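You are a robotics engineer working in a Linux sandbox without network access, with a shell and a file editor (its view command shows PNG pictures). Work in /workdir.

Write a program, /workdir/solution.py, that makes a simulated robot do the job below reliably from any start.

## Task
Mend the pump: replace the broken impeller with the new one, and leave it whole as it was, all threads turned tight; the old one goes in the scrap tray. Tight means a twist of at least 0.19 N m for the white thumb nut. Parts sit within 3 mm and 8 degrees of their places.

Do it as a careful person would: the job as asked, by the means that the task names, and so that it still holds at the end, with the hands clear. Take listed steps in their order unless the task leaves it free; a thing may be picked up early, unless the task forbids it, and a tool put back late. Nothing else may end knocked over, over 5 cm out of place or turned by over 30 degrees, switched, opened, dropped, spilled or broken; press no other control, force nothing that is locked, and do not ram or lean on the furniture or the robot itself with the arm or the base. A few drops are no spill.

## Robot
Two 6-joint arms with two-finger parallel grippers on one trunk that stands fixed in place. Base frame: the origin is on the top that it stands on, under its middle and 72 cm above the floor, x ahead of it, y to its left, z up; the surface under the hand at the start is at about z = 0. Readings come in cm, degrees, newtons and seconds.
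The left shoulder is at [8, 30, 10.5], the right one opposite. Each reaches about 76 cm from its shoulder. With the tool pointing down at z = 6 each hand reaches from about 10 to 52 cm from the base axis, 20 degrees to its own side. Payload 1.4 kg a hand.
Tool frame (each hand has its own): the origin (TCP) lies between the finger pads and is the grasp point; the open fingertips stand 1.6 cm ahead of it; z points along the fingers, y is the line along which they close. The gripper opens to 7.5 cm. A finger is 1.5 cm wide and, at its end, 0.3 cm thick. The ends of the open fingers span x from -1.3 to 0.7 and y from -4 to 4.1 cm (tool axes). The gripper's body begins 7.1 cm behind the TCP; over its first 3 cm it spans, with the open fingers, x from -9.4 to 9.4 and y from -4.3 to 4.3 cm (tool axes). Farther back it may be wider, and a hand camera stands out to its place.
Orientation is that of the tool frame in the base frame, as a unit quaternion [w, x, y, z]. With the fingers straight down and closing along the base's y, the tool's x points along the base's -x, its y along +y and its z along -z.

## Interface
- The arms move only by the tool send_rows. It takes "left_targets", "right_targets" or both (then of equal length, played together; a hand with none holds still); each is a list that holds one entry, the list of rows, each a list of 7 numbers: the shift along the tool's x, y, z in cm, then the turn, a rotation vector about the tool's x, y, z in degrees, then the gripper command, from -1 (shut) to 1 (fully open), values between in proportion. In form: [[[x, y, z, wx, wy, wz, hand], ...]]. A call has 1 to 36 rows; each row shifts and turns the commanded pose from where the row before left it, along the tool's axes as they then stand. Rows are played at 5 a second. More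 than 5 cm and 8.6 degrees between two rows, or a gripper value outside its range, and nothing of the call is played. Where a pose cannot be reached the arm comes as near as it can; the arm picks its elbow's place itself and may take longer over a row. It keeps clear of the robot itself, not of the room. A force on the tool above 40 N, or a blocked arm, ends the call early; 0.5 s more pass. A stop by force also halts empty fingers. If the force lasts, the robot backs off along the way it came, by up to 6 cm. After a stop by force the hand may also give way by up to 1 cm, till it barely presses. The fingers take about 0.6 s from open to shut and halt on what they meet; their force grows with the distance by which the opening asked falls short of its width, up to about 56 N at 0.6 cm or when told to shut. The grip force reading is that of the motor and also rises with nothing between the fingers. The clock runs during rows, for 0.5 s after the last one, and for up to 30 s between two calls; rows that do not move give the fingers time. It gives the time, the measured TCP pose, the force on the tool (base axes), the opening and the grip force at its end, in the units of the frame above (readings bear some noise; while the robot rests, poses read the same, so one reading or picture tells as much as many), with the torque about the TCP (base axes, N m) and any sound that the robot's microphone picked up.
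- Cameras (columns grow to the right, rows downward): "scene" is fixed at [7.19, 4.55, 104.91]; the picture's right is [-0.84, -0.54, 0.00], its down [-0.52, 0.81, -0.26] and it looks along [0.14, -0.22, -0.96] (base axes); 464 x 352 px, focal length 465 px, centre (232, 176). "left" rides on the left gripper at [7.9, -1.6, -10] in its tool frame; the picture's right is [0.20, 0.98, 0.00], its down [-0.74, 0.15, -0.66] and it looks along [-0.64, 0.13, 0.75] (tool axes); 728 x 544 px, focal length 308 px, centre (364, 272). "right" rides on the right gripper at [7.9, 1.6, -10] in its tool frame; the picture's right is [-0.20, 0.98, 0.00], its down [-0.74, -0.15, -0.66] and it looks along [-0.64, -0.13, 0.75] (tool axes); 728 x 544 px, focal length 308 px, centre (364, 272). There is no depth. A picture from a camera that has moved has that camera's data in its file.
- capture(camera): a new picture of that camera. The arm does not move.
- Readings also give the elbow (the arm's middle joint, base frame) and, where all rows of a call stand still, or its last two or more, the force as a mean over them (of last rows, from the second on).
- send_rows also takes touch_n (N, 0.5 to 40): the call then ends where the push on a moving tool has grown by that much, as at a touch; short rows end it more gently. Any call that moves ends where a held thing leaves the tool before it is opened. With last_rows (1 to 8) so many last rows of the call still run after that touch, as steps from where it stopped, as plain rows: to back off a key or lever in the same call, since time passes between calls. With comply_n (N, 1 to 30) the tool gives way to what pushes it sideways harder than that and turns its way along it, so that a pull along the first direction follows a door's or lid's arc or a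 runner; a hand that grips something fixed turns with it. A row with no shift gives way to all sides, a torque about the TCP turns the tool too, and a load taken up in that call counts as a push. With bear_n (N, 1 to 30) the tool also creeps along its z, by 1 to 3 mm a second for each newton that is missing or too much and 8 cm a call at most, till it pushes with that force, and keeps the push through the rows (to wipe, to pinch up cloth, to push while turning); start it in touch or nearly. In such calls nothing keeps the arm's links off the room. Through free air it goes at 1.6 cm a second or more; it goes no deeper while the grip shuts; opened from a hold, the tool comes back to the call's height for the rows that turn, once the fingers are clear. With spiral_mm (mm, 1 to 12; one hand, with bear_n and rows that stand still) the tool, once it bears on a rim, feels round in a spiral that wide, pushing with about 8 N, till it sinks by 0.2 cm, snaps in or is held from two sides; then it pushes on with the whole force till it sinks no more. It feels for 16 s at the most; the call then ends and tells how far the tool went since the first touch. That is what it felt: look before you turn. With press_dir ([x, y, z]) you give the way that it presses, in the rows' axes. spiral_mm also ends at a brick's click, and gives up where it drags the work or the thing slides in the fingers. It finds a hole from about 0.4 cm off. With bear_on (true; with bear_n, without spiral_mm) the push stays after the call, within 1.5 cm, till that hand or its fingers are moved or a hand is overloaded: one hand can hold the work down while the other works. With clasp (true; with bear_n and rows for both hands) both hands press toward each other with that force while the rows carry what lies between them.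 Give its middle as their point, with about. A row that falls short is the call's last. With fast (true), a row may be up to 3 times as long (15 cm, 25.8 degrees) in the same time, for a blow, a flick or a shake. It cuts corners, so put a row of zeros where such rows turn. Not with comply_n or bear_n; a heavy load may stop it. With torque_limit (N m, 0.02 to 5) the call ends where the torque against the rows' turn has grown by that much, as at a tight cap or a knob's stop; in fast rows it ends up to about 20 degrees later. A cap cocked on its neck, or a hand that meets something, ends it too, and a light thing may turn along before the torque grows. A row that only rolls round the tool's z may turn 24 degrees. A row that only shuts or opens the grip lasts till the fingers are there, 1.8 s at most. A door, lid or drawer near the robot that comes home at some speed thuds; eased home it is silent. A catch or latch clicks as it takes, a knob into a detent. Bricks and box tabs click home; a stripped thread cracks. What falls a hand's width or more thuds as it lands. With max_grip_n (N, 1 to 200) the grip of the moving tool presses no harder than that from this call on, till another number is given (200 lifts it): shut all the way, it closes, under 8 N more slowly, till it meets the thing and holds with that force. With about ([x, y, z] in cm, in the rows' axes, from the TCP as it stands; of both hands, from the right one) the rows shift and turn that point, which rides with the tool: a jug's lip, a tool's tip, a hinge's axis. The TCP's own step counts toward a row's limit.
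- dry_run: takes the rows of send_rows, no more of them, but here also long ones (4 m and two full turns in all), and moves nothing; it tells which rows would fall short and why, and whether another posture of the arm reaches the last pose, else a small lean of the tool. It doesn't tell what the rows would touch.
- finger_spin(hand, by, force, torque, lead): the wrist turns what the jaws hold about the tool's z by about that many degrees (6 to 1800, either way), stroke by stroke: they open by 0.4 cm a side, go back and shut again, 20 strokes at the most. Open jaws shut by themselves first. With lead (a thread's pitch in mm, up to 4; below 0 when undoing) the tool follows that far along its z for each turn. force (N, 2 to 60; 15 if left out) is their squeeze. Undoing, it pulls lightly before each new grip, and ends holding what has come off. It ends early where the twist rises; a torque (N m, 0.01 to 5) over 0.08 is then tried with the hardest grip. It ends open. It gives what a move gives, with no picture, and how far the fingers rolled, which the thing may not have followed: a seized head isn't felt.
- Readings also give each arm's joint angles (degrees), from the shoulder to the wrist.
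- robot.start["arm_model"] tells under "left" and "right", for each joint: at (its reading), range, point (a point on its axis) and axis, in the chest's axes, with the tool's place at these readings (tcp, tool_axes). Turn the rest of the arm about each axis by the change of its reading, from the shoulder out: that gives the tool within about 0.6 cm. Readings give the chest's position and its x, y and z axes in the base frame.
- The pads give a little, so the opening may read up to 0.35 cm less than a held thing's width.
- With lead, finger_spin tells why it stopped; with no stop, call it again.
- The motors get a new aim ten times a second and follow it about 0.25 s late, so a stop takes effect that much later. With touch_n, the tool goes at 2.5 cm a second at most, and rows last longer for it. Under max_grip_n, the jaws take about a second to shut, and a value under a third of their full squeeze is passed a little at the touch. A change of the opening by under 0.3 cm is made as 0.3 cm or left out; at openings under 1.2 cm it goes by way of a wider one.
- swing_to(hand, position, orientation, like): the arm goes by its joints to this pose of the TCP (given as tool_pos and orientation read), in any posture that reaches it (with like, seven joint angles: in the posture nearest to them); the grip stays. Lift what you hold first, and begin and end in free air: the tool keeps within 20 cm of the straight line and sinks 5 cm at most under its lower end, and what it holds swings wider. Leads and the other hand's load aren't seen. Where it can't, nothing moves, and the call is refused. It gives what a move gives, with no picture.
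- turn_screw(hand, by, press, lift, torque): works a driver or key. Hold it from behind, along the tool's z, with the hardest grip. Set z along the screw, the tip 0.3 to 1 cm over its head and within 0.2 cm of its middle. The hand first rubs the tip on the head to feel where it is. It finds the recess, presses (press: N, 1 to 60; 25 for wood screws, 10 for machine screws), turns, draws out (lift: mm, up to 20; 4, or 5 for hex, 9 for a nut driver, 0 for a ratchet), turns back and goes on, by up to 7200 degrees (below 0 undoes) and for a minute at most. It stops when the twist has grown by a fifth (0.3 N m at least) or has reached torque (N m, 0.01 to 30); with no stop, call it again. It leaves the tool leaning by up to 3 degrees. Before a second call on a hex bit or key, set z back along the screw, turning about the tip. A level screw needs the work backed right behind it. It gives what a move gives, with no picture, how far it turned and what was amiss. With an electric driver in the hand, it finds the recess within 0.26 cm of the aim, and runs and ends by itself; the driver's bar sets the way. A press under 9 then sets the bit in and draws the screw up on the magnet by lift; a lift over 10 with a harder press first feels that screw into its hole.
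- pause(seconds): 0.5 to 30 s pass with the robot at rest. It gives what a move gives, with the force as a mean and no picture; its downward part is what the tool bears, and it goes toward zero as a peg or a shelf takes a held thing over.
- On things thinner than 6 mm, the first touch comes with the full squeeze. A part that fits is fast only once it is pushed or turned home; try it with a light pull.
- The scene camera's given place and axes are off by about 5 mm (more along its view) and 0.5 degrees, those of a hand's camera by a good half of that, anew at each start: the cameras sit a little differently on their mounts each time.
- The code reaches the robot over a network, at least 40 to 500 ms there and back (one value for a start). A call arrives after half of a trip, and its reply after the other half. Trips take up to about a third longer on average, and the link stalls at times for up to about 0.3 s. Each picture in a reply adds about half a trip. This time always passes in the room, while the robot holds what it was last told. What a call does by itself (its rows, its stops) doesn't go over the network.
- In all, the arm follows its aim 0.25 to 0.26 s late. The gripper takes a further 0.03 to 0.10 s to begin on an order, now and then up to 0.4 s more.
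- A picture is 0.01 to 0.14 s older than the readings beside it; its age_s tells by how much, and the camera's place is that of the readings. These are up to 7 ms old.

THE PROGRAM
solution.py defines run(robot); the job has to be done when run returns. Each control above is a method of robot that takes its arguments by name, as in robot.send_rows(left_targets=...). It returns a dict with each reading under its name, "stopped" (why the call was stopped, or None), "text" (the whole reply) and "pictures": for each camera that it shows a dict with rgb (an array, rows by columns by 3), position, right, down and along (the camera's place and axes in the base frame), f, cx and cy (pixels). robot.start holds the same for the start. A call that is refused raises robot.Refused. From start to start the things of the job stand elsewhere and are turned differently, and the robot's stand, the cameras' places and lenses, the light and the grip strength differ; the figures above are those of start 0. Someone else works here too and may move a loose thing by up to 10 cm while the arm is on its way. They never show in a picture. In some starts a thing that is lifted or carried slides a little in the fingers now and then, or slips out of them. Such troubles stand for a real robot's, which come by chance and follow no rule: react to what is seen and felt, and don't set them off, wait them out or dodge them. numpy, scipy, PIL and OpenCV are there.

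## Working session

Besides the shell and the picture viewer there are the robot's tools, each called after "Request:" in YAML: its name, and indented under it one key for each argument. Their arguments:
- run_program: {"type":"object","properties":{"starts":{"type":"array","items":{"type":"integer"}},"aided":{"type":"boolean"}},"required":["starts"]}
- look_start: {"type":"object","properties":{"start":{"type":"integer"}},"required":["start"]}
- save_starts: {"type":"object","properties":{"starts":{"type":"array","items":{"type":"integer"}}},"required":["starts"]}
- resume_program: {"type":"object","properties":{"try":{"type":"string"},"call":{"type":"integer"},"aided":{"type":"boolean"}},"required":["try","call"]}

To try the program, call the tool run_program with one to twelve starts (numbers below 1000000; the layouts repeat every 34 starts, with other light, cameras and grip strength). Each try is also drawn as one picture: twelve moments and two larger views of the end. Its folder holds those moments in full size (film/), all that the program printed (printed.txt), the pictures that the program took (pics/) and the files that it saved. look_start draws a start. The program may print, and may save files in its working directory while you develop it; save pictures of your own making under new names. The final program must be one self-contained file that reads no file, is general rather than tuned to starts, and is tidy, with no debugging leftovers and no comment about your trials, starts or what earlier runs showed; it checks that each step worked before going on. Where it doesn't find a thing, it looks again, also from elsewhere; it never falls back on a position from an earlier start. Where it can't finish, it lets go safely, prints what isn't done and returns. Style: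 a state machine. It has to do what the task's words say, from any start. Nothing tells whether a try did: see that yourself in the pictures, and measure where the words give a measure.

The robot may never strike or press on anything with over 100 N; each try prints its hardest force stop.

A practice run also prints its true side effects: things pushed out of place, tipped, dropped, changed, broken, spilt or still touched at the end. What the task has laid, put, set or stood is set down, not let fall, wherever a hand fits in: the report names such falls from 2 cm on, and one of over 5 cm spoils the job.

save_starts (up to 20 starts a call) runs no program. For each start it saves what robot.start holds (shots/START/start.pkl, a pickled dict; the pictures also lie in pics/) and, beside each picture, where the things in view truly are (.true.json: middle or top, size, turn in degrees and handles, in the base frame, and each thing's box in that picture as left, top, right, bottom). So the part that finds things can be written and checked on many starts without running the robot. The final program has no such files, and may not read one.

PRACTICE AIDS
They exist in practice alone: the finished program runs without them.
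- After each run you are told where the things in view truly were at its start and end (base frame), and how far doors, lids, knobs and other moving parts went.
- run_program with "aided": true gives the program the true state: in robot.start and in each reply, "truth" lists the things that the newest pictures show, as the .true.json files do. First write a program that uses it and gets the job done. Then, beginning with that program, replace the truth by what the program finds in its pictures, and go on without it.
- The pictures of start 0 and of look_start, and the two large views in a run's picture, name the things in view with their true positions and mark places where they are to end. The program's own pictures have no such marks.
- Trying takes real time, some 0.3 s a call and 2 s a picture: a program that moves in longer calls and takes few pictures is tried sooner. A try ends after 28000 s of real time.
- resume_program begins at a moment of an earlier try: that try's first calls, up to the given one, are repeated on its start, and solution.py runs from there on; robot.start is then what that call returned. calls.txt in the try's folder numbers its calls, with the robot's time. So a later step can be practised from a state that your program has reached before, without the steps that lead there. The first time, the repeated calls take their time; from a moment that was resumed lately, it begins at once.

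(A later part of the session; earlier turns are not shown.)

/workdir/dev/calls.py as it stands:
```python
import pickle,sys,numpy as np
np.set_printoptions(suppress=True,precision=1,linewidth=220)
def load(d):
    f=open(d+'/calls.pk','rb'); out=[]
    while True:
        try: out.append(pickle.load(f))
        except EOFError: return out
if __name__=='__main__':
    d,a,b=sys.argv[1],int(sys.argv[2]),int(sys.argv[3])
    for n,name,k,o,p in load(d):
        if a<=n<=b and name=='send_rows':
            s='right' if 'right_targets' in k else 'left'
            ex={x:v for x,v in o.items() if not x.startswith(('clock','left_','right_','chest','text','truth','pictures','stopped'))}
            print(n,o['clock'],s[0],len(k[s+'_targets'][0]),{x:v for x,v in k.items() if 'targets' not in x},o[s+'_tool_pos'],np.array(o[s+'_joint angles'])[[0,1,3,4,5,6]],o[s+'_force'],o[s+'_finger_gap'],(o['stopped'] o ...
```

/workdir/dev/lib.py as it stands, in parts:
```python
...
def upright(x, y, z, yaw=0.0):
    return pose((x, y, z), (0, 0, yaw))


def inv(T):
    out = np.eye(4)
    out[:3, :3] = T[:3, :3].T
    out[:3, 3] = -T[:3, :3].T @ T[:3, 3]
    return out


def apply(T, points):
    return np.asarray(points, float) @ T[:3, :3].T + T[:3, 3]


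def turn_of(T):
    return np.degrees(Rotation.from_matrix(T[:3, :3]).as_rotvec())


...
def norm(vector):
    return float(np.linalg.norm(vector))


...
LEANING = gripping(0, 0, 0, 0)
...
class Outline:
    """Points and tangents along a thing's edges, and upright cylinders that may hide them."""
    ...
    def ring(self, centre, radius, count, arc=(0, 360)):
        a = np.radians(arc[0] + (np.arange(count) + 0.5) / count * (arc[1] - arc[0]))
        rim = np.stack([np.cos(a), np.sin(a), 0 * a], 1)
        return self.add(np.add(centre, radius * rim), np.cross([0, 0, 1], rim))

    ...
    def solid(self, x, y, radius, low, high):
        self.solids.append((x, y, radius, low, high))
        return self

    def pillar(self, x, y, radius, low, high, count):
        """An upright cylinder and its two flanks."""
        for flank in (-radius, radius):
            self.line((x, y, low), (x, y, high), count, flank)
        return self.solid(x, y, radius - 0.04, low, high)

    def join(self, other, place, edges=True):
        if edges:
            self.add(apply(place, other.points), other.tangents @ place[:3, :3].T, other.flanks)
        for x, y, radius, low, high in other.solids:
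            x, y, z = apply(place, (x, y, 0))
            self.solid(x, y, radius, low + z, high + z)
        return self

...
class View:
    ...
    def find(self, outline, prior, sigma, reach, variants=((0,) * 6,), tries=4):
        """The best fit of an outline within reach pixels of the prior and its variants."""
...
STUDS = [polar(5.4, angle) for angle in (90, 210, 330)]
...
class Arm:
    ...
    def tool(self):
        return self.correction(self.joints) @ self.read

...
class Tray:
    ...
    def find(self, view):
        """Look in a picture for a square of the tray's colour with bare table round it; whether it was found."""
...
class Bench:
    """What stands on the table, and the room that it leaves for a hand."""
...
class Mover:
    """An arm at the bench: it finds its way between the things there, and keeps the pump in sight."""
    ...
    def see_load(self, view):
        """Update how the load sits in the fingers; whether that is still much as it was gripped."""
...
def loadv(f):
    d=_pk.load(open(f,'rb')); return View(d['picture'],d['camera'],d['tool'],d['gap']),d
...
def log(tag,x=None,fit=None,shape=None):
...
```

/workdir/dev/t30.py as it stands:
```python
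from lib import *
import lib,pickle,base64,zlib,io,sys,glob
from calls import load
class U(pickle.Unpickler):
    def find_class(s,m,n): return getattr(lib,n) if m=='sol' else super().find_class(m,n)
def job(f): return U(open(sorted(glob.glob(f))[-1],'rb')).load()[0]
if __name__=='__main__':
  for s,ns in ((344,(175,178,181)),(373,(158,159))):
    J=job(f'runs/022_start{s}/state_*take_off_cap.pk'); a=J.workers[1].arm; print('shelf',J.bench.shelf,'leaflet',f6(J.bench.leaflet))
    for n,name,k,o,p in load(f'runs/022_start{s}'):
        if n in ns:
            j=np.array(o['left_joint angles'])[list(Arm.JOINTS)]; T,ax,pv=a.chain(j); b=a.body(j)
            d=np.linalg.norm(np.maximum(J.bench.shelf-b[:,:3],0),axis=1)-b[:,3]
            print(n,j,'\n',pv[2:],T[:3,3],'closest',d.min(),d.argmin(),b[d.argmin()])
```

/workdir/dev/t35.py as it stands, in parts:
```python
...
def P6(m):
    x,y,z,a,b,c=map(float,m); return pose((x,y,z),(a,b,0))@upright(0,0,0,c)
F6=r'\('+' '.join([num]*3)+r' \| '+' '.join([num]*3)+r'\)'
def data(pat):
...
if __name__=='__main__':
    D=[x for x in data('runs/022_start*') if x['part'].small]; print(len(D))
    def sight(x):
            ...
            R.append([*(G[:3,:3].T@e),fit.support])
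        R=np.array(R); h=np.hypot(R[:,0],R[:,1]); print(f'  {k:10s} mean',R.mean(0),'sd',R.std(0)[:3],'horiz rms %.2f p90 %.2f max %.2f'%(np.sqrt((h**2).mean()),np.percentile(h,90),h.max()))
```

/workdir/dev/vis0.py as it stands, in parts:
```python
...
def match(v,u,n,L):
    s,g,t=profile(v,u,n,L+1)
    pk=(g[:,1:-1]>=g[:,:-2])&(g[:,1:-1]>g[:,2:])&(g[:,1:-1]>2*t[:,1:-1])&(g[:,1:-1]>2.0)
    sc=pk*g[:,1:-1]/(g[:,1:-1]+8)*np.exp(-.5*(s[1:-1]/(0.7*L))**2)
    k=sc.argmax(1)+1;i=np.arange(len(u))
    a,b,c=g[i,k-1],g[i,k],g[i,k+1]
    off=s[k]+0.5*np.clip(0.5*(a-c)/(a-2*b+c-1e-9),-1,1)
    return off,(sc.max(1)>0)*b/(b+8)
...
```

```bash
cd /workdir; cat > dev/t37.py <<'EOF'
from t35 import *
import lib,types
def loads(pat):
    for d in sorted(glob.glob(pat)):
        L=open(d+'/log.txt').read().split('\n'); last=None; gripped=None
        for i,l in enumerate(L):
            m=re.match(r'  #(\d+) see (thumb nut|cap|cover|new impeller|old impeller|pump)[^(]*'+F6,l)
            if m: last=(m[2],P6(m.groups()[2:])) 
            m=re.match(r'  #(\d+) t=\S+ shut '+F6,l)
            if m:
                gripped=None
                if last[0]!='pump':
                    B=Bench(); part={'thumb nut':B.nuts[0],'cap':B.cap,'cover':B.cover,'new impeller':B.new,'old impeller':B.old}[last[0]]
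                    h=inv(P6(m.groups()[1:])@LEANING)@last[1]; h[1,3]-=apply(h,(0,0,part.hold+.6))[1]; gripped=(part,h)
            if ' touch ' in l: gripped=None
            if 'stroke' in l: B=Bench(); gripped=(B.nuts[0],inv(LEANING)@upright(0,0,-.3))
            m=re.match(r'  #(\d+) see load',l)
            if m and gripped: yield d,int(m[1]),gripped,L[i+1]
out=[]
lib.log=lambda tag,x=None,fit=None: out.append((tag,x,fit))
n=0
for d,k,(part,h),old in loads(sys.argv[1]):
    v,_=loadv(f'{d}/v{k:03d}_load.pkl'); part.gripped=part.held=h; out.clear()
    ok=Mover.see_load(types.SimpleNamespace(load=part),v); n+=1
    if not ok or 'slid' in old or out[0][2].score<0.6: print(d[5:],k,part.name,ok,round(out[0][2].score,2),out[1][:2],'| OLD',old[:100],flush=True)
print(n)
EOF
(python3 dev/t37.py 'runs/022_start34*' > /tmp/a0 2>&1 & (python3 dev/t37.py 'runs/022_start[36][057]*'; python3 dev/t37.py runs/022_start361; python3 dev/t37.py runs/017_start18) > /tmp/a1 2>&1; wait); cat /tmp/a0 /tmp/a1 | cut -c1-260
```

```text
022_start340 112 thumb nut 1 True 0.55 ('  firm', (0.45, 0.51, array([ 0.3,  0.1, -0.2,  2.2,  0.2, -0. ]))) | OLD   #112 slid (0.42, 0.56, array([ 0.53, -0.35,  2.06, 10.03, 25.82, -0.05]))
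022_start340 248 cap True 0.45 ('  firm', (0.38, 0.53, array([-0. ,  0.1, -0.1, -3.5,  1.3, -0. ]))) | OLD   #248   firm (0.39, 0.53, array([-0.04,  0.  , -0.09, -3.62, -0.9 ,  0.01]))
022_start340 251 cap True 0.51 ('  firm', (0.44, 0.56, array([ 0. ,  0.1, -0.1, -3.7,  1.2,  0. ]))) | OLD   #251   firm (0.42, 0.56, array([-0.03,  0.05, -0.14, -3.8 , -1.09,  0.  ]))
022_start340 253 cap True 0.49 ('  firm', (0.4, 0.52, array([ 0. ,  0.1, -0.2, -3.8,  1. ,  0. ]))) | OLD   #253   firm (0.41, 0.52, array([-0.03,  0.07, -0.16, -3.67, -1.36,  0.01]))
022_start340 256 cap True 0.48 ('  firm', (0.39, 0.51, array([-0. ,  0.1, -0.1, -3.2,  1.4, -0. ]))) | OLD   #256   firm (0.37, 0.51, array([-0.04,  0.02, -0.11, -3.54, -0.77, -0.01]))
022_start340 262 cap True 0.69 ('  firm', (0.61, 0.69, array([ 0.4,  0. , -0.4,  0.3,  3.1, -0.1]))) | OLD   #262 slid (0.43, 0.69, array([-0.05,  0.34, -0.37, -3.12,  0.15,  0.  ]))
022_start340 280 cap True 0.57 ('  firm', (0.48, 0.57, array([-0.2, -0.2,  0.1, -2.6,  0.1, -0. ]))) | OLD   #280   firm (0.45, 0.57, array([-0.01, -0.29,  0.13, -2.29, -1.43,  0.  ]))
022_start340 283 cap True 0.56 ('  firm', (0.47, 0.53, array([-0. , -0. , -0. , -2.4, -0.8, -0. ]))) | OLD   #283   firm (0.49, 0.52, array([ 0.02, -0.1 ,  0.  , -1.45, -1.66, -0.01]))
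022_start340 330 thumb nut 1 True 0.77 ('  firm', (0.57, 0.63, array([ 0.4,  0.3, -0.4,  0.6,  0.4,  0. ]))) | OLD   #330 slid (0.34, 0.62, array([ 0.45, -0.15, -0.44,  0.85, -0.1 ,  0.01]))
022_start340 474 thumb nut 1 True 0.64 ('  firm', (0.47, 0.53, array([ 0.5,  0.1, -0.4,  0.6, -0.7, -0. ]))) | OLD   #474 slid (0.32, 0.49, array([-0.02,  0.08,  0.05,  0.43,  4.3 , -0.02]))
022_start340 476 thumb nut 1 True 0.62 ('  firm', (0.47, 0.5, array([ 0.4,  0.1, -0.3, -0.3, -0.2,  0. ]))) | OLD   #476 slid (0.3, 0.45, array([-0.13,  0.11,  0.11,  1.24,  4.64, -0.02]))
022_start340 545 thumb nut 1 True 0.51 ('  firm', (0.38, 0.44, array([ 0.1,  0.1, -0.1,  0.5,  2.7, -0. ]))) | OLD   #545 slid (0.3, 0.68, array([ 1.  ,  0.06,  2.49,  9.74, 23.1 ,  0.03]))
022_start340 560 thumb nut 1 True 0.63 ('  firm', (0.47, 0.51, array([ 0. ,  0.1, -0.1, -2.5,  3.3, -0. ]))) | OLD   #560 slid (0.33, 0.51, array([-0.  ,  0.03, -0.11,  1.21,  3.89,  0.  ]))
022_start340 563 thumb nut 1 True 0.55 ('  firm', (0.41, 0.51, array([ 0.1,  0. , -0.2,  0.1,  2.8,  0. ]))) | OLD   #563 slid (0.32, 0.66, array([ 1.32, -0.08,  1.65, 10.51, 26.32, -0.  ]))
022_start340 578 thumb nut 1 True 0.64 ('  firm', (0.47, 0.53, array([ 0. ,  0.1, -0.1, -2.9,  4. , -0.1]))) | OLD   #578 slid (0.34, 0.55, array([ 0.04,  0.03, -0.1 ,  1.48,  4.44, -0.  ]))
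022_start340 581 thumb nut 1 True 0.5 ('  firm', (0.4, 0.52, array([ 0.1,  0. , -0.2,  0.1,  3.1, -0. ]))) | OLD   #581 slid (0.32, 0.62, array([ 1.27,  0.08,  1.69, 10.56, 26.59, -0.03]))
022_start342 84 thumb nut 1 True 0.58 ('  firm', (0.45, 0.51, array([-0.1, -0. ,  0.2,  2.2,  1.4,  0. ]))) | OLD   #84 slid (0.45, 0.63, array([ 0.47, -0.51,  2.98,  0.28, 25.01,  0.06]))
022_start343 406 thumb nut 1 True 0.56 ('  firm', (0.47, 0.51, array([-0.1,  0.1,  0.2, -1.2,  4.3, -0. ]))) | OLD   #406 slid (0.43, 0.52, array([-0.04,  0.12,  0.15,  0.82,  4.19, -0.04]))
022_start344 68 thumb nut 1 True 0.72 ('  firm', (0.56, 0.6, array([-0.2,  0.3,  0.3,  2.3, -0.7, -0. ]))) | OLD   #68 slid (0.34, 0.6, array([ 0.42, -0.  ,  0.29, -1.45, -1.61,  0.02]))
022_start348 49 thumb nut 1 True 0.5 ('  firm', (0.42, 0.45, array([ 0. ,  0. , -0. , -1.1,  2.1,  0. ]))) | OLD   #49   firm (0.39, 0.45, array([-0.01, -0.01, -0.02, -1.01,  2.23,  0.  ]))
022_start348 128 thumb nut 1 True 0.57 ('  firm', (0.42, 0.44, array([ 0. , -0. ,  0.2,  3.4,  0.8, -0. ]))) | OLD   #128   firm (0.4, 0.44, array([-0.01,  0.01,  0.17,  2.56,  2.32, -0.01]))
022_start348 235 cap True 0.56 ('  firm', (0.5, 0.58, array([ 0. , -0. , -0.2,  2.1,  0.8, -0. ]))) | OLD   #235   firm (0.47, 0.58, array([ 0.03,  0.03, -0.17,  1.67,  1.65, -0.01]))
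103
022_start353 220 new impeller True 0.58 ('  firm', (0.43, 0.47, array([ 0.1,  0.1, -0. , -1.4,  0.1, -0. ]))) | OLD   #220   firm (0.42, 0.47, array([-0.04,  0.05, -0.03, -0.44, -0.94, -0.11]))
022_start353 222 new impeller True 0.59 ('  firm', (0.42, 0.46, array([ 0.1,  0.1, -0. , -1.2, -0.2,  0.5]))) | OLD   #222   firm (0.43, 0.46, array([-0.03,  0.02, -0.01, -0.02, -0.87,  0.44]))
022_start353 228 new impeller True 0.49 ('  firm', (0.39, 0.43, array([ 0.1,  0.1, -0. , -1.3, -0.6,  0. ]))) | OLD   #228   firm (0.4, 0.43, array([-0.03,  0.02,  0.  ,  0.31, -1.11, -0.08]))
022_start353 243 cap True 0.82 ('  firm', (0.68, 0.72, array([ 0.4,  0.4, -0.4, -0.3,  1. ,  0. ]))) | OLD   #243 slid (0.47, 0.72, array([-0.27,  0.43, -0.38, -1.04, -0.15,  0.  ]))
022_start353 260 cap True 0.64 ('  firm', (0.54, 0.6, array([ 0.2,  0.2, -0.4, -1.5,  0.4,  0. ]))) | OLD   #260 slid (0.4, 0.6, array([-0.11,  0.23, -0.45, -0.64, -1.47,  0.  ]))
022_start353 282 cap True 0.58 ('  firm', (0.45, 0.66, array([ 0.3,  0.2, -0.3, -2.6,  0.4, -0. ]))) | OLD   #282   firm (0.37, 0.66, array([-0.17,  0.32, -0.34, -0.89, -2.49, -0.01]))
022_start353 289 cap True 0.48 ('  firm', (0.4, 0.64, array([ 0.3,  0.3, -0.4, -2.6,  0.6, -0. ]))) | OLD   #289   firm (0.35, 0.63, array([-0.14,  0.24, -0.29, -1.69, -2.46, -0.02]))
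022_start353 296 cap True 0.47 ('  firm', (0.4, 0.65, array([ 0.4,  0.3, -0.4, -3. ,  0.4, -0. ]))) | OLD   #296 slid (0.34, 0.65, array([-0.2 ,  0.39, -0.4 , -1.07, -2.88, -0.  ]))
022_start353 313 cap True 0.82 ('  firm', (0.67, 0.76, array([ 0.3,  0.3, -0.4, -0.7,  1.2,  0. ]))) | OLD   #313 slid (0.51, 0.76, array([-0.24,  0.35, -0.37, -1.23, -0.41,  0.  ]))
022_start353 345 cap True 0.56 ('  firm', (0.47, 0.61, array([ 0.1,  0.1, -0.2, -2.7,  0.7, -0. ]))) | OLD   #345   firm (0.41, 0.61, array([-0.04,  0.06, -0.21, -1.7 , -2.04, -0.04]))
022_start353 355 cap True 0.48 ('  firm', (0.4, 0.54, array([ 0.2,  0.2, -0.4, -2.9,  2.9, -0. ]))) | OLD   #355 slid (0.3, 0.54, array([-0.14,  0.22, -0.37, -3.31, -2.35, -0.05]))
022_start353 372 cap True 0.75 ('  firm', (0.61, 0.64, array([ 0.2,  0.3, -0.5, -1.3,  0.1,  0. ]))) | OLD   #372 slid (0.36, 0.64, array([-0.26,  0.28, -0.48, -0.43, -1.33, -0.  ]))
022_start353 394 cap True 0.79 ('  firm', (0.64, 0.7, array([ 0.2,  0.4, -0.3, -1.4,  0.9,  0. ]))) | OLD   #394 slid (0.46, 0.7, array([-0.3 ,  0.29, -0.34, -1.14, -1.23, -0.  ]))
022_start357 201 new impeller True 0.6 ('  firm', (0.45, 0.49, array([ 0.3, -0. , -0.3, -0.8, -0.1,  0.1]))) | OLD   #201   firm (0.46, 0.5, array([ 0.19,  0.31, -0.27, -0.2 ,  0.2 ,  0.14]))
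022_start357 206 new impeller True 0.57 ('  firm', (0.43, 0.48, array([-0.2, -0.1,  0. , -0.7, -2. , -3.4]))) | OLD   #206   firm (0.45, 0.49, array([ 0.18,  0.22, -0.18,  0.28, -0.15, -0.09]))
022_start357 265 thumb nut 1 True 0.51 ('  firm', (0.41, 0.44, array([ 0.1, -0.1, -0. ,  2.1,  1.3,  0. ]))) | OLD   #265   firm (0.36, 0.44, array([ 0.1 ,  0.03, -0.05,  1.39,  2.05,  0.  ]))
022_start372 31 new impeller True 0.58 ('  firm', (0.45, 0.5, array([ 0.3, -0.4, -0.3, -0.8,  0.3,  0.6]))) | OLD   #31   firm (0.42, 0.5, array([ 0.14, -0.25, -0.21,  0.77,  0.51,  0.28]))
022_start372 140 thumb nut 1 True 0.62 ('  firm', (0.47, 0.5, array([ 0.3, -0.1, -0.2, -0. , -0.2, -0. ]))) | OLD   #140 slid (0.43, 0.57, array([ 0.52,  0.19,  2.67, -2.54, 26.13, -0.01]))
022_start372 223 new impeller True 0.5 ('  firm', (0.42, 0.45, array([ 0.1, -0. , -0.2, -0.9,  0.4,  0.3]))) | OLD   #223   firm (0.42, 0.45, array([ 0.1 , -0.09, -0.18, -0.27,  0.73,  0.21]))
022_start372 225 new impeller True 0.55 ('  firm', (0.4, 0.42, array([ 0.1,  0. , -0.2, -0.8, -0.2,  0.8]))) | OLD   #225   firm (0.38, 0.42, array([-0.02, -0.04, -0.11,  0.45,  1.05,  0.63]))
022_start372 231 new impeller True 0.51 ('  firm', (0.36, 0.4, array([-0. , -0. , -0.1, -1.5, -1. ,  2.5]))) | OLD   #231   firm (0.37, 0.41, array([-0.47,  0.09,  0.35, -2.9 , -0.01,  0.53]))
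022_start372 258 cap True 0.56 ('  firm', (0.47, 0.53, array([-0. , -0. , -0. , -2.9, -0. , -0. ]))) | OLD   #258   firm (0.43, 0.53, array([ 0.02,  0.02, -0.05,  2.35, -1.29, -0.01]))
022_start373 113 thumb nut 1 True 0.55 ('  firm', (0.42, 0.54, array([ 0. ,  0.1, -0. , -2.1,  2.5,  0. ]))) | OLD   #113 slid (0.39, 0.58, array([ 0.62,  0.2 ,  1.84,  2.83, 27.94, -0.01]))
022_start373 245 new impeller True 0.55 ('  firm', (0.43, 0.48, array([ 0.1, -0. , -0.1, -0.4,  2. , -0. ]))) | OLD   #245   firm (0.44, 0.48, array([ 0.  , -0.01, -0.01,  1.61,  0.85, -0.05]))
022_start373 247 new impeller True 0.54 ('  firm', (0.41, 0.46, array([-0. , -0. ,  0. , -1.2, -0.3,  1. ]))) | OLD   #247   firm (0.4, 0.44, array([-0.  , -0.01,  0.08, -0.2 ,  0.41,  0.69]))
022_start373 255 new impeller True 0.59 ('  firm', (0.43, 0.46, array([ 0. ,  0. , -0.1, -1.7,  0.3,  1.8]))) | OLD   #255   firm (0.43, 0.47, array([ 0.01, -0.01,  0.05, -0.92,  0.98,  1.9 ]))
92
022_start361 213 new impeller True 0.56 ('  firm', (0.42, 0.49, array([-0. ,  0. , -0. , -1.5, -0. ,  0.4]))) | OLD   #213   firm (0.43, 0.49, array([-0.03,  0.03,  0.02, -0.64,  0.93,  0.42]))
022_start361 228 new impeller True 0.58 ('  firm', (0.43, 0.49, array([-0.2, -0.1,  0. ,  1.8, -1.9, -2.7]))) | OLD   #228   firm (0.43, 0.47, array([-0.11,  0.04,  0.02, -0.34, -1.96, -2.71]))
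022_start361 242 new impeller True 0.56 ('  firm', (0.44, 0.49, array([-0. ,  0. , -0.1, -1.8, -0.3,  0.5]))) | OLD   #242   firm (0.42, 0.49, array([-0.01,  0.01, -0.01, -1.06,  0.92,  0.47]))
022_start361 357 thumb nut 1 True 0.59 ('  firm', (0.46, 0.49, array([ 0.2,  0.1, -0.2,  1.6, -0.6, -0. ]))) | OLD   #357   firm (0.39, 0.49, array([ 0.02,  0.01, -0.01, -1.6 ,  2.81,  0.03]))
39
017_start18 66 thumb nut 1 True 0.53 ('  firm', (0.39, 0.44, array([ 0.3,  0.2,  0. , -1.6,  1.1,  0. ]))) | OLD   #67 t=228.9 touch (25.32 -19.15 0.40 | -0.4 0.2 29.6) lag=[0. 0. 0.] F=[-3.3 -1.7  2.6] Tz=0.01 ga
017_start18 186 new impeller True 0.58 ('  firm', (0.43, 0.53, array([ 0.1,  0. , -0.5,  0.5, -0.8,  3.4]))) | OLD   #186 see pump 0.81 n=200 (32.25 -6.72 0.20 | 0.1 0.5 -49.9) | body[32.4,-6.5,5.2]y-49t0 new[31.9,-
017_start18 191 new impeller True 0.6 ('  firm', (0.43, 0.55, array([ 0. ,  0. , -0.4,  0.2, -0.8,  3.7]))) | OLD   #191 see pump 0.73 n=200 (32.37 -6.80 0.15 | -0.5 -0.0 -50.3) | body[32.4,-6.5,5.2]y-49t0 new[32.3
017_start18 198 new impeller True 0.51 ('  firm', (0.4, 0.54, array([ 0. ,  0. , -0.5,  0.2, -0.8,  3.6]))) | OLD   #198 see pump 0.76 n=199 (32.29 -6.78 0.14 | 0.1 0.5 -50.0) | body[32.4,-6.5,5.2]y-49t0 new[32.5,-
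017_start18 205 new impeller True 0.52 ('  firm', (0.39, 0.5, array([-0.1, -0.1, -0.5,  1.6, -3.1, -0.9]))) | OLD   #205 see pump 0.73 n=197 (32.36 -6.78 0.15 | -0.4 0.0 -50.3) | body[32.4,-6.5,5.2]y-49t0 new[32.7,
017_start18 241 cover False 0.84 ('slid', (0.28, 0.68, array([ 0.2, -0.2, -1.5,  0.2,  0.6, -0.4]))) | OLD   #241 see pump 0.71 n=139 (31.60 -5.76 0.12 | 0.4 -0.1 -49.8) | body[32.0,-6.1,5.2]y-49t0 new[32.0,
017_start18 247 cover False 0.74 ('slid', (0.16, 0.61, array([-0.1, -0.5, -1.4, -9.4,  9.4,  0. ]))) | OLD   #247 see pump 0.54 n=115 (29.86 -4.41 0.14 | -0.2 -0.1 -49.6) | body[30.2,-4.5,5.2]y-48t0 new[30.1
017_start18 254 cover False 0.79 ('slid', (0.21, 0.64, array([ -0.3,  -0.4,  -1.4, -10.5,  10.2,   2.5]))) | OLD   #254 see pump 0.28 n=116 (31.84 -5.81 0.11 | 0.1 0.1 -41.5) | cover[32.6,-4.8,10.5]y-46t13
017_start18 261 cover False 0.79 ('slid', (0.17, 0.64, array([ -0.4,  -0.4,  -1.4, -10.9,  10.9,   3.3]))) | OLD   #261 see pump 0.24 n=110 (31.58 -5.98 0.01 | -0.2 -0.1 -40.8) | cover[32.6,-4.8,10.4]y-46t13
017_start18 268 cover False 0.81 ('slid', (0.17, 0.66, array([ -0.4,  -0.4,  -1.4, -10.5,  11. ,   3.3]))) | OLD   #268 see pump 0.25 n=110 (31.62 -6.08 0.01 | 0.1 -0.0 -40.7) | cover[32.6,-4.9,10.4]y-47t13
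017_start18 279 cover False 0.79 ('slid', (0.19, 0.64, array([-0.4, -0.4, -1.3, -9.3, 12.1,  4. ]))) | OLD   #279 see pump 0.25 n=116 (31.93 -6.53 0.13 | -0.5 -0.3 -41.6) | cover[32.6,-5.0,10.4]y-46t14
017_start18 286 cover False 0.83 ('slid', (0.15, 0.67, array([-0.4, -0.4, -1.3, -9.3, 12. ,  4. ]))) | OLD   #286 see pump 0.25 n=102 (31.31 -5.36 0.21 | 0.1 0.1 -46.5) | cover[32.5,-5.1,10.4]y-46t14
017_start18 293 cover False 0.82 ('slid', (0.16, 0.66, array([-0.4, -0.4, -1.3, -8.8, 11.5,  3.9]))) | OLD   #293 see pump 0.25 n=89 (31.13 -5.53 0.17 | 0.2 0.2 -58.7) | cover[32.5,-5.1,10.4]y-46t14
017_start18 300 cover False 0.84 ('slid', (0.16, 0.67, array([-0.4, -0.4, -1.3, -9. , 11.5,  3.8]))) | OLD   #300 see pump 0.27 n=83 (31.24 -6.00 0.19 | 0.0 0.1 -54.8) | cover[32.4,-5.2,10.4]y-46t14
017_start18 311 cover False 0.79 ('slid', (0.16, 0.64, array([-0.4, -0.4, -1.3, -8.8, 11.6,  4.4]))) | OLD   #311 see pump 0.23 n=104 (31.33 -5.47 0.16 | 0.3 0.2 -45.7) | cover[32.3,-5.3,10.5]y-45t14
20
```

```bash
cd /workdir; cat > dev/t38.py <<'EOF'
from t35 import *
import lib,types
out=[]
D=[x for x in data('runs/022_start*') if x['part'].name.startswith(sys.argv[1])]
R=[]
for x in D:
    v,part=x['v'],x['part']; prior=v.tool@x['gripped']
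    slides=[(0,0,z,*(v.tool[:3,1]*a)) for z in np.arange(part.hold-part.height,.5,.3) for a in range(-30,31,5)]
    depths=v.depths(apply(prior,part.outline.middle),np.linspace(-.5,.5,5))
    firm=v.find(part.outline,prior,(.4,.4,.4,.3,.3,1),10,depths)
    loose=v.find(part.outline,prior,(1,1,1,8,8,8),16,slides,12)
    mid=v.find(part.outline,prior,(.4,.4,.4,3,3,1),10,depths)
    G=v.tool@inv(LEANING)
    R.append([[*(G[:3,:3].T@(apply(f.place,(0,0,.75))-x['true'])),f.support] for f in (firm,loose,mid)])
R=np.array(R)
def rep(k,Q):
    h=np.hypot(Q[:,0],Q[:,1]); print(sys.argv[1],len(Q),f'{k:10s} mean',Q.mean(0).round(2).tolist(),'sd',Q.std(0)[:3].round(2).tolist(),'horiz rms %.2f p90 %.2f max %.2f'%(np.sqrt((h**2).mean()),np.percentile(h,90),h.max()))
for i,k in enumerate(('firm','loose','mid')): rep(k,R[:,i])
for m in (.08,.12,.16):
    b=R[:,1,3]>R[:,0,3]+m; rep(f'pick{m}',np.where(b[:,None],R[:,1],R[:,0]))
    if b.any(): rep(' firm there',R[b,0]); rep(' loose there',R[b,1])
rep('avg',R[:,:2].mean(1))
EOF
(python3 dev/t38.py cap > /tmp/a0 2>&1 & python3 dev/t38.py thumb > /tmp/a1 2>&1; wait); cat /tmp/a0 /tmp/a1; grep -n "#15[5-9]" runs/022_start372/log.txt | cut -c1-200
```

```text
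cap 34 firm       mean [-0.15, 0.04, 0.08, 0.53] sd [0.12, 0.04, 0.1] horiz rms 0.20 p90 0.32 max 0.39
cap 34 loose      mean [-0.11, 0.04, 0.03, 0.6] sd [0.1, 0.04, 0.08] horiz rms 0.16 p90 0.23 max 0.32
cap 34 mid        mean [-0.17, 0.05, 0.09, 0.57] sd [0.11, 0.04, 0.08] horiz rms 0.21 p90 0.32 max 0.36
cap 34 pick0.08   mean [-0.12, 0.04, 0.05, 0.58] sd [0.1, 0.04, 0.08] horiz rms 0.17 p90 0.23 max 0.39
cap 15  firm there mean [-0.2, 0.03, 0.12, 0.47] sd [0.12, 0.05, 0.09] horiz rms 0.24 p90 0.32 max 0.37
cap 15  loose there mean [-0.13, 0.03, 0.04, 0.6] sd [0.1, 0.04, 0.08] horiz rms 0.17 p90 0.23 max 0.25
cap 34 pick0.12   mean [-0.14, 0.04, 0.06, 0.55] sd [0.11, 0.04, 0.09] horiz rms 0.19 p90 0.29 max 0.39
cap 5  firm there mean [-0.25, 0.01, 0.15, 0.42] sd [0.07, 0.01, 0.03] horiz rms 0.26 p90 0.32 max 0.32
cap 5  loose there mean [-0.17, 0.02, 0.05, 0.59] sd [0.05, 0.02, 0.06] horiz rms 0.18 p90 0.23 max 0.25
cap 34 pick0.16   mean [-0.14, 0.04, 0.07, 0.54] sd [0.11, 0.04, 0.09] horiz rms 0.19 p90 0.29 max 0.39
cap 2  firm there mean [-0.32, 0.01, 0.18, 0.42] sd [0.01, 0.0, 0.01] horiz rms 0.32 p90 0.32 max 0.32
cap 2  loose there mean [-0.11, 0.01, -0.02, 0.65] sd [0.03, 0.01, 0.01] horiz rms 0.11 p90 0.13 max 0.14
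cap 34 avg        mean [-0.13, 0.04, 0.05, 0.57] sd [0.1, 0.04, 0.08] horiz rms 0.17 p90 0.25 max 0.36
thumb 77 firm       mean [-0.0, 0.0, 0.01, 0.58] sd [0.14, 0.09, 0.09] horiz rms 0.16 p90 0.23 max 0.45
thumb 77 loose      mean [0.03, -0.0, -0.01, 0.61] sd [0.13, 0.09, 0.1] horiz rms 0.16 p90 0.26 max 0.39
thumb 77 mid        mean [0.0, 0.0, 0.01, 0.6] sd [0.12, 0.09, 0.09] horiz rms 0.15 p90 0.21 max 0.38
thumb 77 pick0.08   mean [-0.0, 0.0, 0.01, 0.58] sd [0.13, 0.09, 0.09] horiz rms 0.16 p90 0.23 max 0.40
thumb 6  firm there mean [0.11, -0.0, -0.05, 0.52] sd [0.17, 0.09, 0.06] horiz rms 0.22 p90 0.35 max 0.45
thumb 6  loose there mean [0.1, -0.0, -0.04, 0.62] sd [0.16, 0.1, 0.07] horiz rms 0.21 p90 0.30 max 0.39
thumb 77 pick0.12   mean [-0.01, 0.0, 0.01, 0.58] sd [0.14, 0.09, 0.09] horiz rms 0.16 p90 0.23 max 0.45
thumb 1  firm there mean [0.03, -0.07, -0.09, 0.53] sd [0.0, 0.0, 0.0] horiz rms 0.08 p90 0.08 max 0.08
thumb 1  loose there mean [-0.14, -0.04, 0.04, 0.69] sd [0.0, 0.0, 0.0] horiz rms 0.14 p90 0.14 max 0.14
thumb 77 pick0.16   mean [-0.0, 0.0, 0.01, 0.58] sd [0.14, 0.09, 0.09] horiz rms 0.16 p90 0.23 max 0.45
thumb 77 avg        mean [0.01, 0.0, 0.0, 0.59] sd [0.12, 0.09, 0.09] horiz rms 0.15 p90 0.22 max 0.42
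119:  #155 t=444.9 drawn (17.51 -9.92 10.37 | -0.4 -0.3 59.8) lag=[-0.04 -0.09  0.38] F=[-1.1 -2.6 -2.6] Tz=-0.01 gap=3.38   | body[18.7,-10.0,5.2]y-147t0 cover[19.4,-10.8,11.1]y-147t0 cap[18.7,-10.0,
120:  #157 see load 0.87 n=157 (17.50 -9.81 11.29 | -0.9 0.3 -148.4) | body[18.7,-10.0,5.2]y-147t0 cover[19.4,-10.8,13.4]y-148t1 cap[18.7,-10.0,10.3]y-147t0 bro[18.7,-9.9,8.0]y-147t0
121:  #157 slid (0.16, 0.68, array([ 0.1 ,  0.07, -1.46,  0.56, -1.07, -0.33]))
122:  #159 see load 0.85 n=158 (34.48 -19.03 3.84 | -0.3 1.0 173.0) | cover[35.6,-19.9,6.1]y174t1
123:  #159 slid (0.12, 0.71, array([ 0.08,  0.07, -1.46,  0.42, -1.02, -0.31]))
```

```bash
cd /workdir; python3 - <<'EOF'
import sys,re; sys.path.insert(0,'/workdir/dev')
from lib import *
from calls import load
import glob
for d in sorted(glob.glob('/workdir/runs/022_start*')):
    C=load(d); L=open(d+'/log.txt').read().split('\n'); state=None
    H={int(m[1]):float(m[2]) for l in L if (m:=re.match(r' *#(\d+) height (\S+)',l))}
    ST=[(int(m[2]),m[1]) for l in L if (m:=re.match(r'== (\S+) #(\d+)',l))]
    T=None
    for n,name,k,o,p in C:
        if o.get('truth'): T=o['truth']
        if k.get('bear_n')==5:
            st=[s for a,s in ST if a<n][-1]
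            if st!='fit_cap': continue
            b=[t for t in T if 'body' in t['name']]; c=[t for t in T if 'cap' in t['name'] and 'centre' in t and 'goal' not in t['name'] and 'scrap' not in t['name']]
            s='right' if 'right_targets' in k else 'left'
            w,x,y,z=o[s+'_orientation']; R=Rotation.from_quat([x,y,z,w]).as_matrix(); f=R[:2,2]/norm(R[:2,2]); g=np.array([-f[1],f[0]])
            e=np.array(c[0]['centre'][:2])-b[0]['centre'][:2] if c and b else np.zeros(2)
            print(d[-3:],n,'err fwd,left',round(e@f,2),round(e@g,2),'tilt',c[0].get('tilt') if c else None,'heights',H.get(n),H.get(n+1),H.get(n+2))
EOF
```

```text
340 229 err fwd,left 0.25 -0.12 tilt 0 heights 1.02 0.99 None
340 239 err fwd,left 0.38 -0.18 tilt 1 heights 1.0 0.98 None
340 257 err fwd,left 0.35 -0.09 tilt 1 heights 0.99 0.96 None
340 284 err fwd,left 0.04 -0.09 tilt 0 heights 0.2 -0.51 None
343 240 err fwd,left 0.28 0.01 tilt 1 heights 0.93 0.87 None
343 252 err fwd,left 0.0 0.0 tilt 1 heights 0.23 -0.51 None
348 236 err fwd,left 0.0 0.0 tilt 1 heights 0.26 -0.41 None
353 346 err fwd,left 0.42 0.01 tilt 0 heights 1.04 0.97 None
357 231 err fwd,left 0.0 0.0 tilt 1 heights 0.15 -0.51 None
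361 287 err fwd,left 0.08 -0.21 tilt 1 heights 0.92 0.3 -0.34
372 259 err fwd,left 0.0 0.0 tilt 0 heights 0.37 -0.44 None
373 283 err fwd,left -0.05 -0.09 tilt 1 heights 0.17 -0.61 None
```

```bash
cd /workdir; cat > dev/t39.py <<'EOF'
import sys,re
from lib import *
from calls import load
import glob
for d in sorted(glob.glob(sys.argv[1])):
    C=load(d); L=open(d+'/log.txt').read().split('\n'); state=None
    H={int(m[1]):float(m[2]) for l in L if (m:=re.match(r' *#(\d+) height (\S+)',l))}
    ST=[(int(m[2]),m[1]) for l in L if (m:=re.match(r'== (\S+) #(\d+)',l))]
    T=None; out={}
    for n,name,k,o,p in C:
        if o.get('truth'): T=o['truth']
        if k.get('bear_n')==5:
            st=[s for a,s in ST if a<n][-1]
            key={'fit_cap':'cap','screw_on_nut':'nut','fit_new_impeller':'new','fit_cover':'cover'}[st]
            b=[t for t in T if 'body' in t['name']]; c=[t for t in T if key in t['name'] and 'centre' in t and 'goal' not in t['name'] and 'scrap' not in t['name']]
            if not b or not c or key=='cover': continue
            s='right' if 'right_targets' in k else 'left'
            w,x,y,z=o[s+'_orientation']; R=Rotation.from_quat([x,y,z,w]).as_matrix(); f=R[:2,2]/norm(R[:2,2]); g=np.array([-f[1],f[0]])
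            P=upright(*b[0]['centre'][:2],0,b[0]['yaw']); c=max(c,key=lambda t:t['centre'][2])
            seats=[apply(P,(*q,0))[:2] for q in (STUDS if key=='nut' else [(0,0)])]
            e=min((np.array(c['centre'][:2])-q for q in seats),key=norm)
            out.setdefault(key,[]).append(f"#{n}({e@f:.2f},{e@g:.2f}){H.get(n)}/{H.get(n+1)}")
    print(d[-3:],*(f'{k}: '+' '.join(v) for k,v in out.items()))
EOF
python3 dev/t39.py 'runs/022_start*'; cat > dev/t40.py <<'EOF'
from t35 import *
D=[x for x in data('runs/022_start*') if x['part'].name.startswith('cap')]
def capo(rt,rb,rf,h=1.5):
    shape = Outline(0.75).ring((0, 0, h), rt, 24).ring((0, 0, 0.02), rb, 28).ring((0, 0, 0.02), 0.3, 12)
    return shape.pillar(0, 0, rf, 0.06, 1.25, 7).solid(0, 0, 0.62, 1.2, 1.46)
for par in eval(sys.argv[1]):
  R=[]; o=capo(*par)
  for x in D:
    v,part=x['v'],x['part']; prior=v.tool@x['gripped']
    depths=v.depths(apply(prior,o.middle),np.linspace(-.5,.5,5))
    firm=v.find(o,prior,(.4,.4,.4,.3,.3,1),10,depths)
    mid=v.find(o,prior,(.4,.4,.4,3,3,1),10,depths)
    G=v.tool@inv(LEANING)
    R.append([[*(G[:3,:3].T@(apply(f.place,(0,0,.75))-x['true'])),f.support,*(G[:3,:3].T@turn_of(f.place@inv(prior)))[:2]] for f in (firm,mid)])
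  R=np.array(R)
  for i,k in enumerate(('firm','mid')):
    Q=R[:,i]; h=np.hypot(Q[:,0],Q[:,1]); print(par,k,'mean',Q.mean(0).round(2).tolist(),'sd',Q.std(0)[:3].round(2).tolist(),'rms %.2f max %.2f'%(np.sqrt((h**2).mean()),h.max()),flush=True)
EOF
(python3 dev/t40.py '[(.67,.825,.825),(.68,.835,.835),(.69,.825,.825),(.65,.825,.825),(.67,.84,.84),(.72,.825,.825)]' > /tmp/a0 2>&1 & python3 dev/t40.py '[(.67,.825,.825,1.53),(.67,.825,.825,1.56),(.67,.825,.825,1.47),(.67,.85,.85),(.67,.85,.825),(.7,.85,.85)]' > /tmp/a1 2>&1; wait); cat /tmp/a0 /tmp/a1
```

```text
340 new: #211(0.04,-0.09)3.29/0.07 cap: #229(0.25,-0.12)1.02/0.99 #239(0.38,-0.18)1.0/0.98 #257(0.35,-0.09)0.99/0.96 #284(0.04,-0.09)0.2/-0.51 nut: #367(0.27,0.21)0.89/0.62 #425(-0.05,0.05)0.59/None #503(-0.01,-0.02)1.01/0.75 #519(0.30,0.07)0.96/0.92 #530(0.29,-0.03)0.98/0.95 #540(0.30,0.06)0.93/0.9 #610(0.30,0.17)0.94/0.92 #625(0.20,0.08)0.95/0.72 #637(-0.11,-0.01)0.84/0.55
342
343 new: #219(0.00,0.00)2.94/-0.01 cap: #240(0.28,0.01)0.93/0.87 #252(0.00,0.00)0.23/-0.51 nut: #305(0.03,-0.00)0.56/None #360(-0.06,-0.05)0.49/None #430(0.01,0.16)0.72/0.4
344
348 new: #217(0.13,-0.06)3.35/0.16 cap: #236(0.00,0.00)0.26/-0.41 nut: #290(-0.31,0.02)0.52/None #345(-0.01,-0.02)0.63/None #404(-0.25,-0.01)0.68/None
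349
353 new: #229(0.14,-0.00)3.13/-0.04 cap: #346(0.42,0.01)1.04/0.97
357 new: #207(0.00,0.10)2.96/-0.05 cap: #231(0.00,0.00)0.15/-0.51 nut: #272(-0.05,0.05)0.54/None #333(0.00,0.06)0.5/None #394(-0.04,-0.01)0.42/None
361 new: #243(-0.00,-0.36)3.8/0.06 cap: #287(0.08,-0.21)0.92/0.3 nut: #384(-0.29,-0.15)0.77/0.78 #403(0.01,0.05)0.6/None #480(-0.08,-0.06)0.75/0.46 #574(-0.30,-0.10)0.9/0.61
372 new: #232(0.09,0.03)3.21/-0.1 cap: #259(0.00,0.00)0.37/-0.44 nut: #339(0.08,-0.00)0.55/None
373 new: #256(-0.13,-0.06)3.02/-0.12 cap: #283(-0.05,-0.09)0.17/-0.61 nut: #418(-0.02,0.34)0.78/0.75 #451(-0.13,0.34)0.78/0.44
t60
(0.67, 0.825, 0.825) firm mean [-0.15, 0.04, 0.08, 0.53, -0.0, 0.01] sd [0.12, 0.04, 0.1] rms 0.20 max 0.39
(0.67, 0.825, 0.825) mid mean [-0.17, 0.05, 0.09, 0.57, -0.26, 1.29] sd [0.11, 0.04, 0.08] rms 0.21 max 0.36
(0.68, 0.835, 0.835) firm mean [-0.13, 0.04, 0.06, 0.51, 0.0, 0.01] sd [0.13, 0.04, 0.11] rms 0.20 max 0.37
(0.68, 0.835, 0.835) mid mean [-0.13, 0.05, 0.06, 0.56, -0.11, 1.46] sd [0.12, 0.04, 0.1] rms 0.19 max 0.37
(0.69, 0.825, 0.825) firm mean [-0.14, 0.04, 0.06, 0.48, 0.0, 0.01] sd [0.12, 0.04, 0.11] rms 0.20 max 0.35
(0.69, 0.825, 0.825) mid mean [-0.15, 0.05, 0.07, 0.54, -0.07, 1.64] sd [0.12, 0.04, 0.1] rms 0.21 max 0.41
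(0.65, 0.825, 0.825) firm mean [-0.21, 0.05, 0.13, 0.56, -0.0, 0.01] sd [0.11, 0.05, 0.09] rms 0.25 max 0.39
(0.65, 0.825, 0.825) mid mean [-0.21, 0.05, 0.12, 0.59, -0.34, 0.55] sd [0.11, 0.04, 0.08] rms 0.25 max 0.37
(0.67, 0.84, 0.84) firm mean [-0.13, 0.05, 0.07, 0.54, -0.0, 0.01] sd [0.13, 0.05, 0.11] rms 0.20 max 0.37
(0.67, 0.84, 0.84) mid mean [-0.14, 0.05, 0.06, 0.57, -0.17, 1.13] sd [0.11, 0.04, 0.09] rms 0.19 max 0.36
(0.72, 0.825, 0.825) firm mean [-0.14, 0.04, 0.04, 0.43, -0.0, 0.0] sd [0.14, 0.04, 0.13] rms 0.21 max 0.51
(0.72, 0.825, 0.825) mid mean [-0.15, 0.04, 0.08, 0.47, -0.1, 1.33] sd [0.18, 0.04, 0.18] rms 0.24 max 0.50
(0.67, 0.825, 0.825, 1.53) firm mean [-0.13, 0.04, 0.04, 0.52, -0.0, 0.01] sd [0.14, 0.04, 0.12] rms 0.20 max 0.39
(0.67, 0.825, 0.825, 1.53) mid mean [-0.13, 0.04, 0.03, 0.55, -0.24, 1.07] sd [0.12, 0.04, 0.09] rms 0.19 max 0.33
(0.67, 0.825, 0.825, 1.56) firm mean [-0.12, 0.04, -0.0, 0.5, -0.0, 0.01] sd [0.16, 0.03, 0.12] rms 0.20 max 0.41
(0.67, 0.825, 0.825, 1.56) mid mean [-0.12, 0.04, -0.01, 0.53, -0.27, 0.93] sd [0.14, 0.03, 0.1] rms 0.20 max 0.39
(0.67, 0.825, 0.825, 1.47) firm mean [-0.19, 0.04, 0.13, 0.53, -0.0, 0.01] sd [0.1, 0.05, 0.08] rms 0.23 max 0.43
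(0.67, 0.825, 0.825, 1.47) mid mean [-0.22, 0.05, 0.15, 0.58, -0.21, 1.48] sd [0.1, 0.05, 0.08] rms 0.25 max 0.46
(0.67, 0.85, 0.85) firm mean [-0.11, 0.05, 0.05, 0.54, -0.0, 0.01] sd [0.12, 0.04, 0.1] rms 0.18 max 0.36
(0.67, 0.85, 0.85) mid mean [-0.11, 0.05, 0.04, 0.57, -0.11, 1.07] sd [0.11, 0.04, 0.08] rms 0.17 max 0.33
(0.67, 0.85, 0.825) firm mean [-0.12, 0.04, 0.05, 0.53, -0.0, 0.01] sd [0.13, 0.04, 0.1] rms 0.18 max 0.35
(0.67, 0.85, 0.825) mid mean [-0.11, 0.05, 0.05, 0.57, -0.15, 1.05] sd [0.11, 0.04, 0.08] rms 0.17 max 0.30
(0.7, 0.85, 0.85) firm mean [-0.11, 0.05, 0.05, 0.47, 0.0, 0.01] sd [0.18, 0.05, 0.17] rms 0.22 max 0.49
(0.7, 0.85, 0.85) mid mean [-0.11, 0.05, 0.05, 0.52, 0.05, 1.58] sd [0.16, 0.05, 0.15] rms 0.21 max 0.39
```

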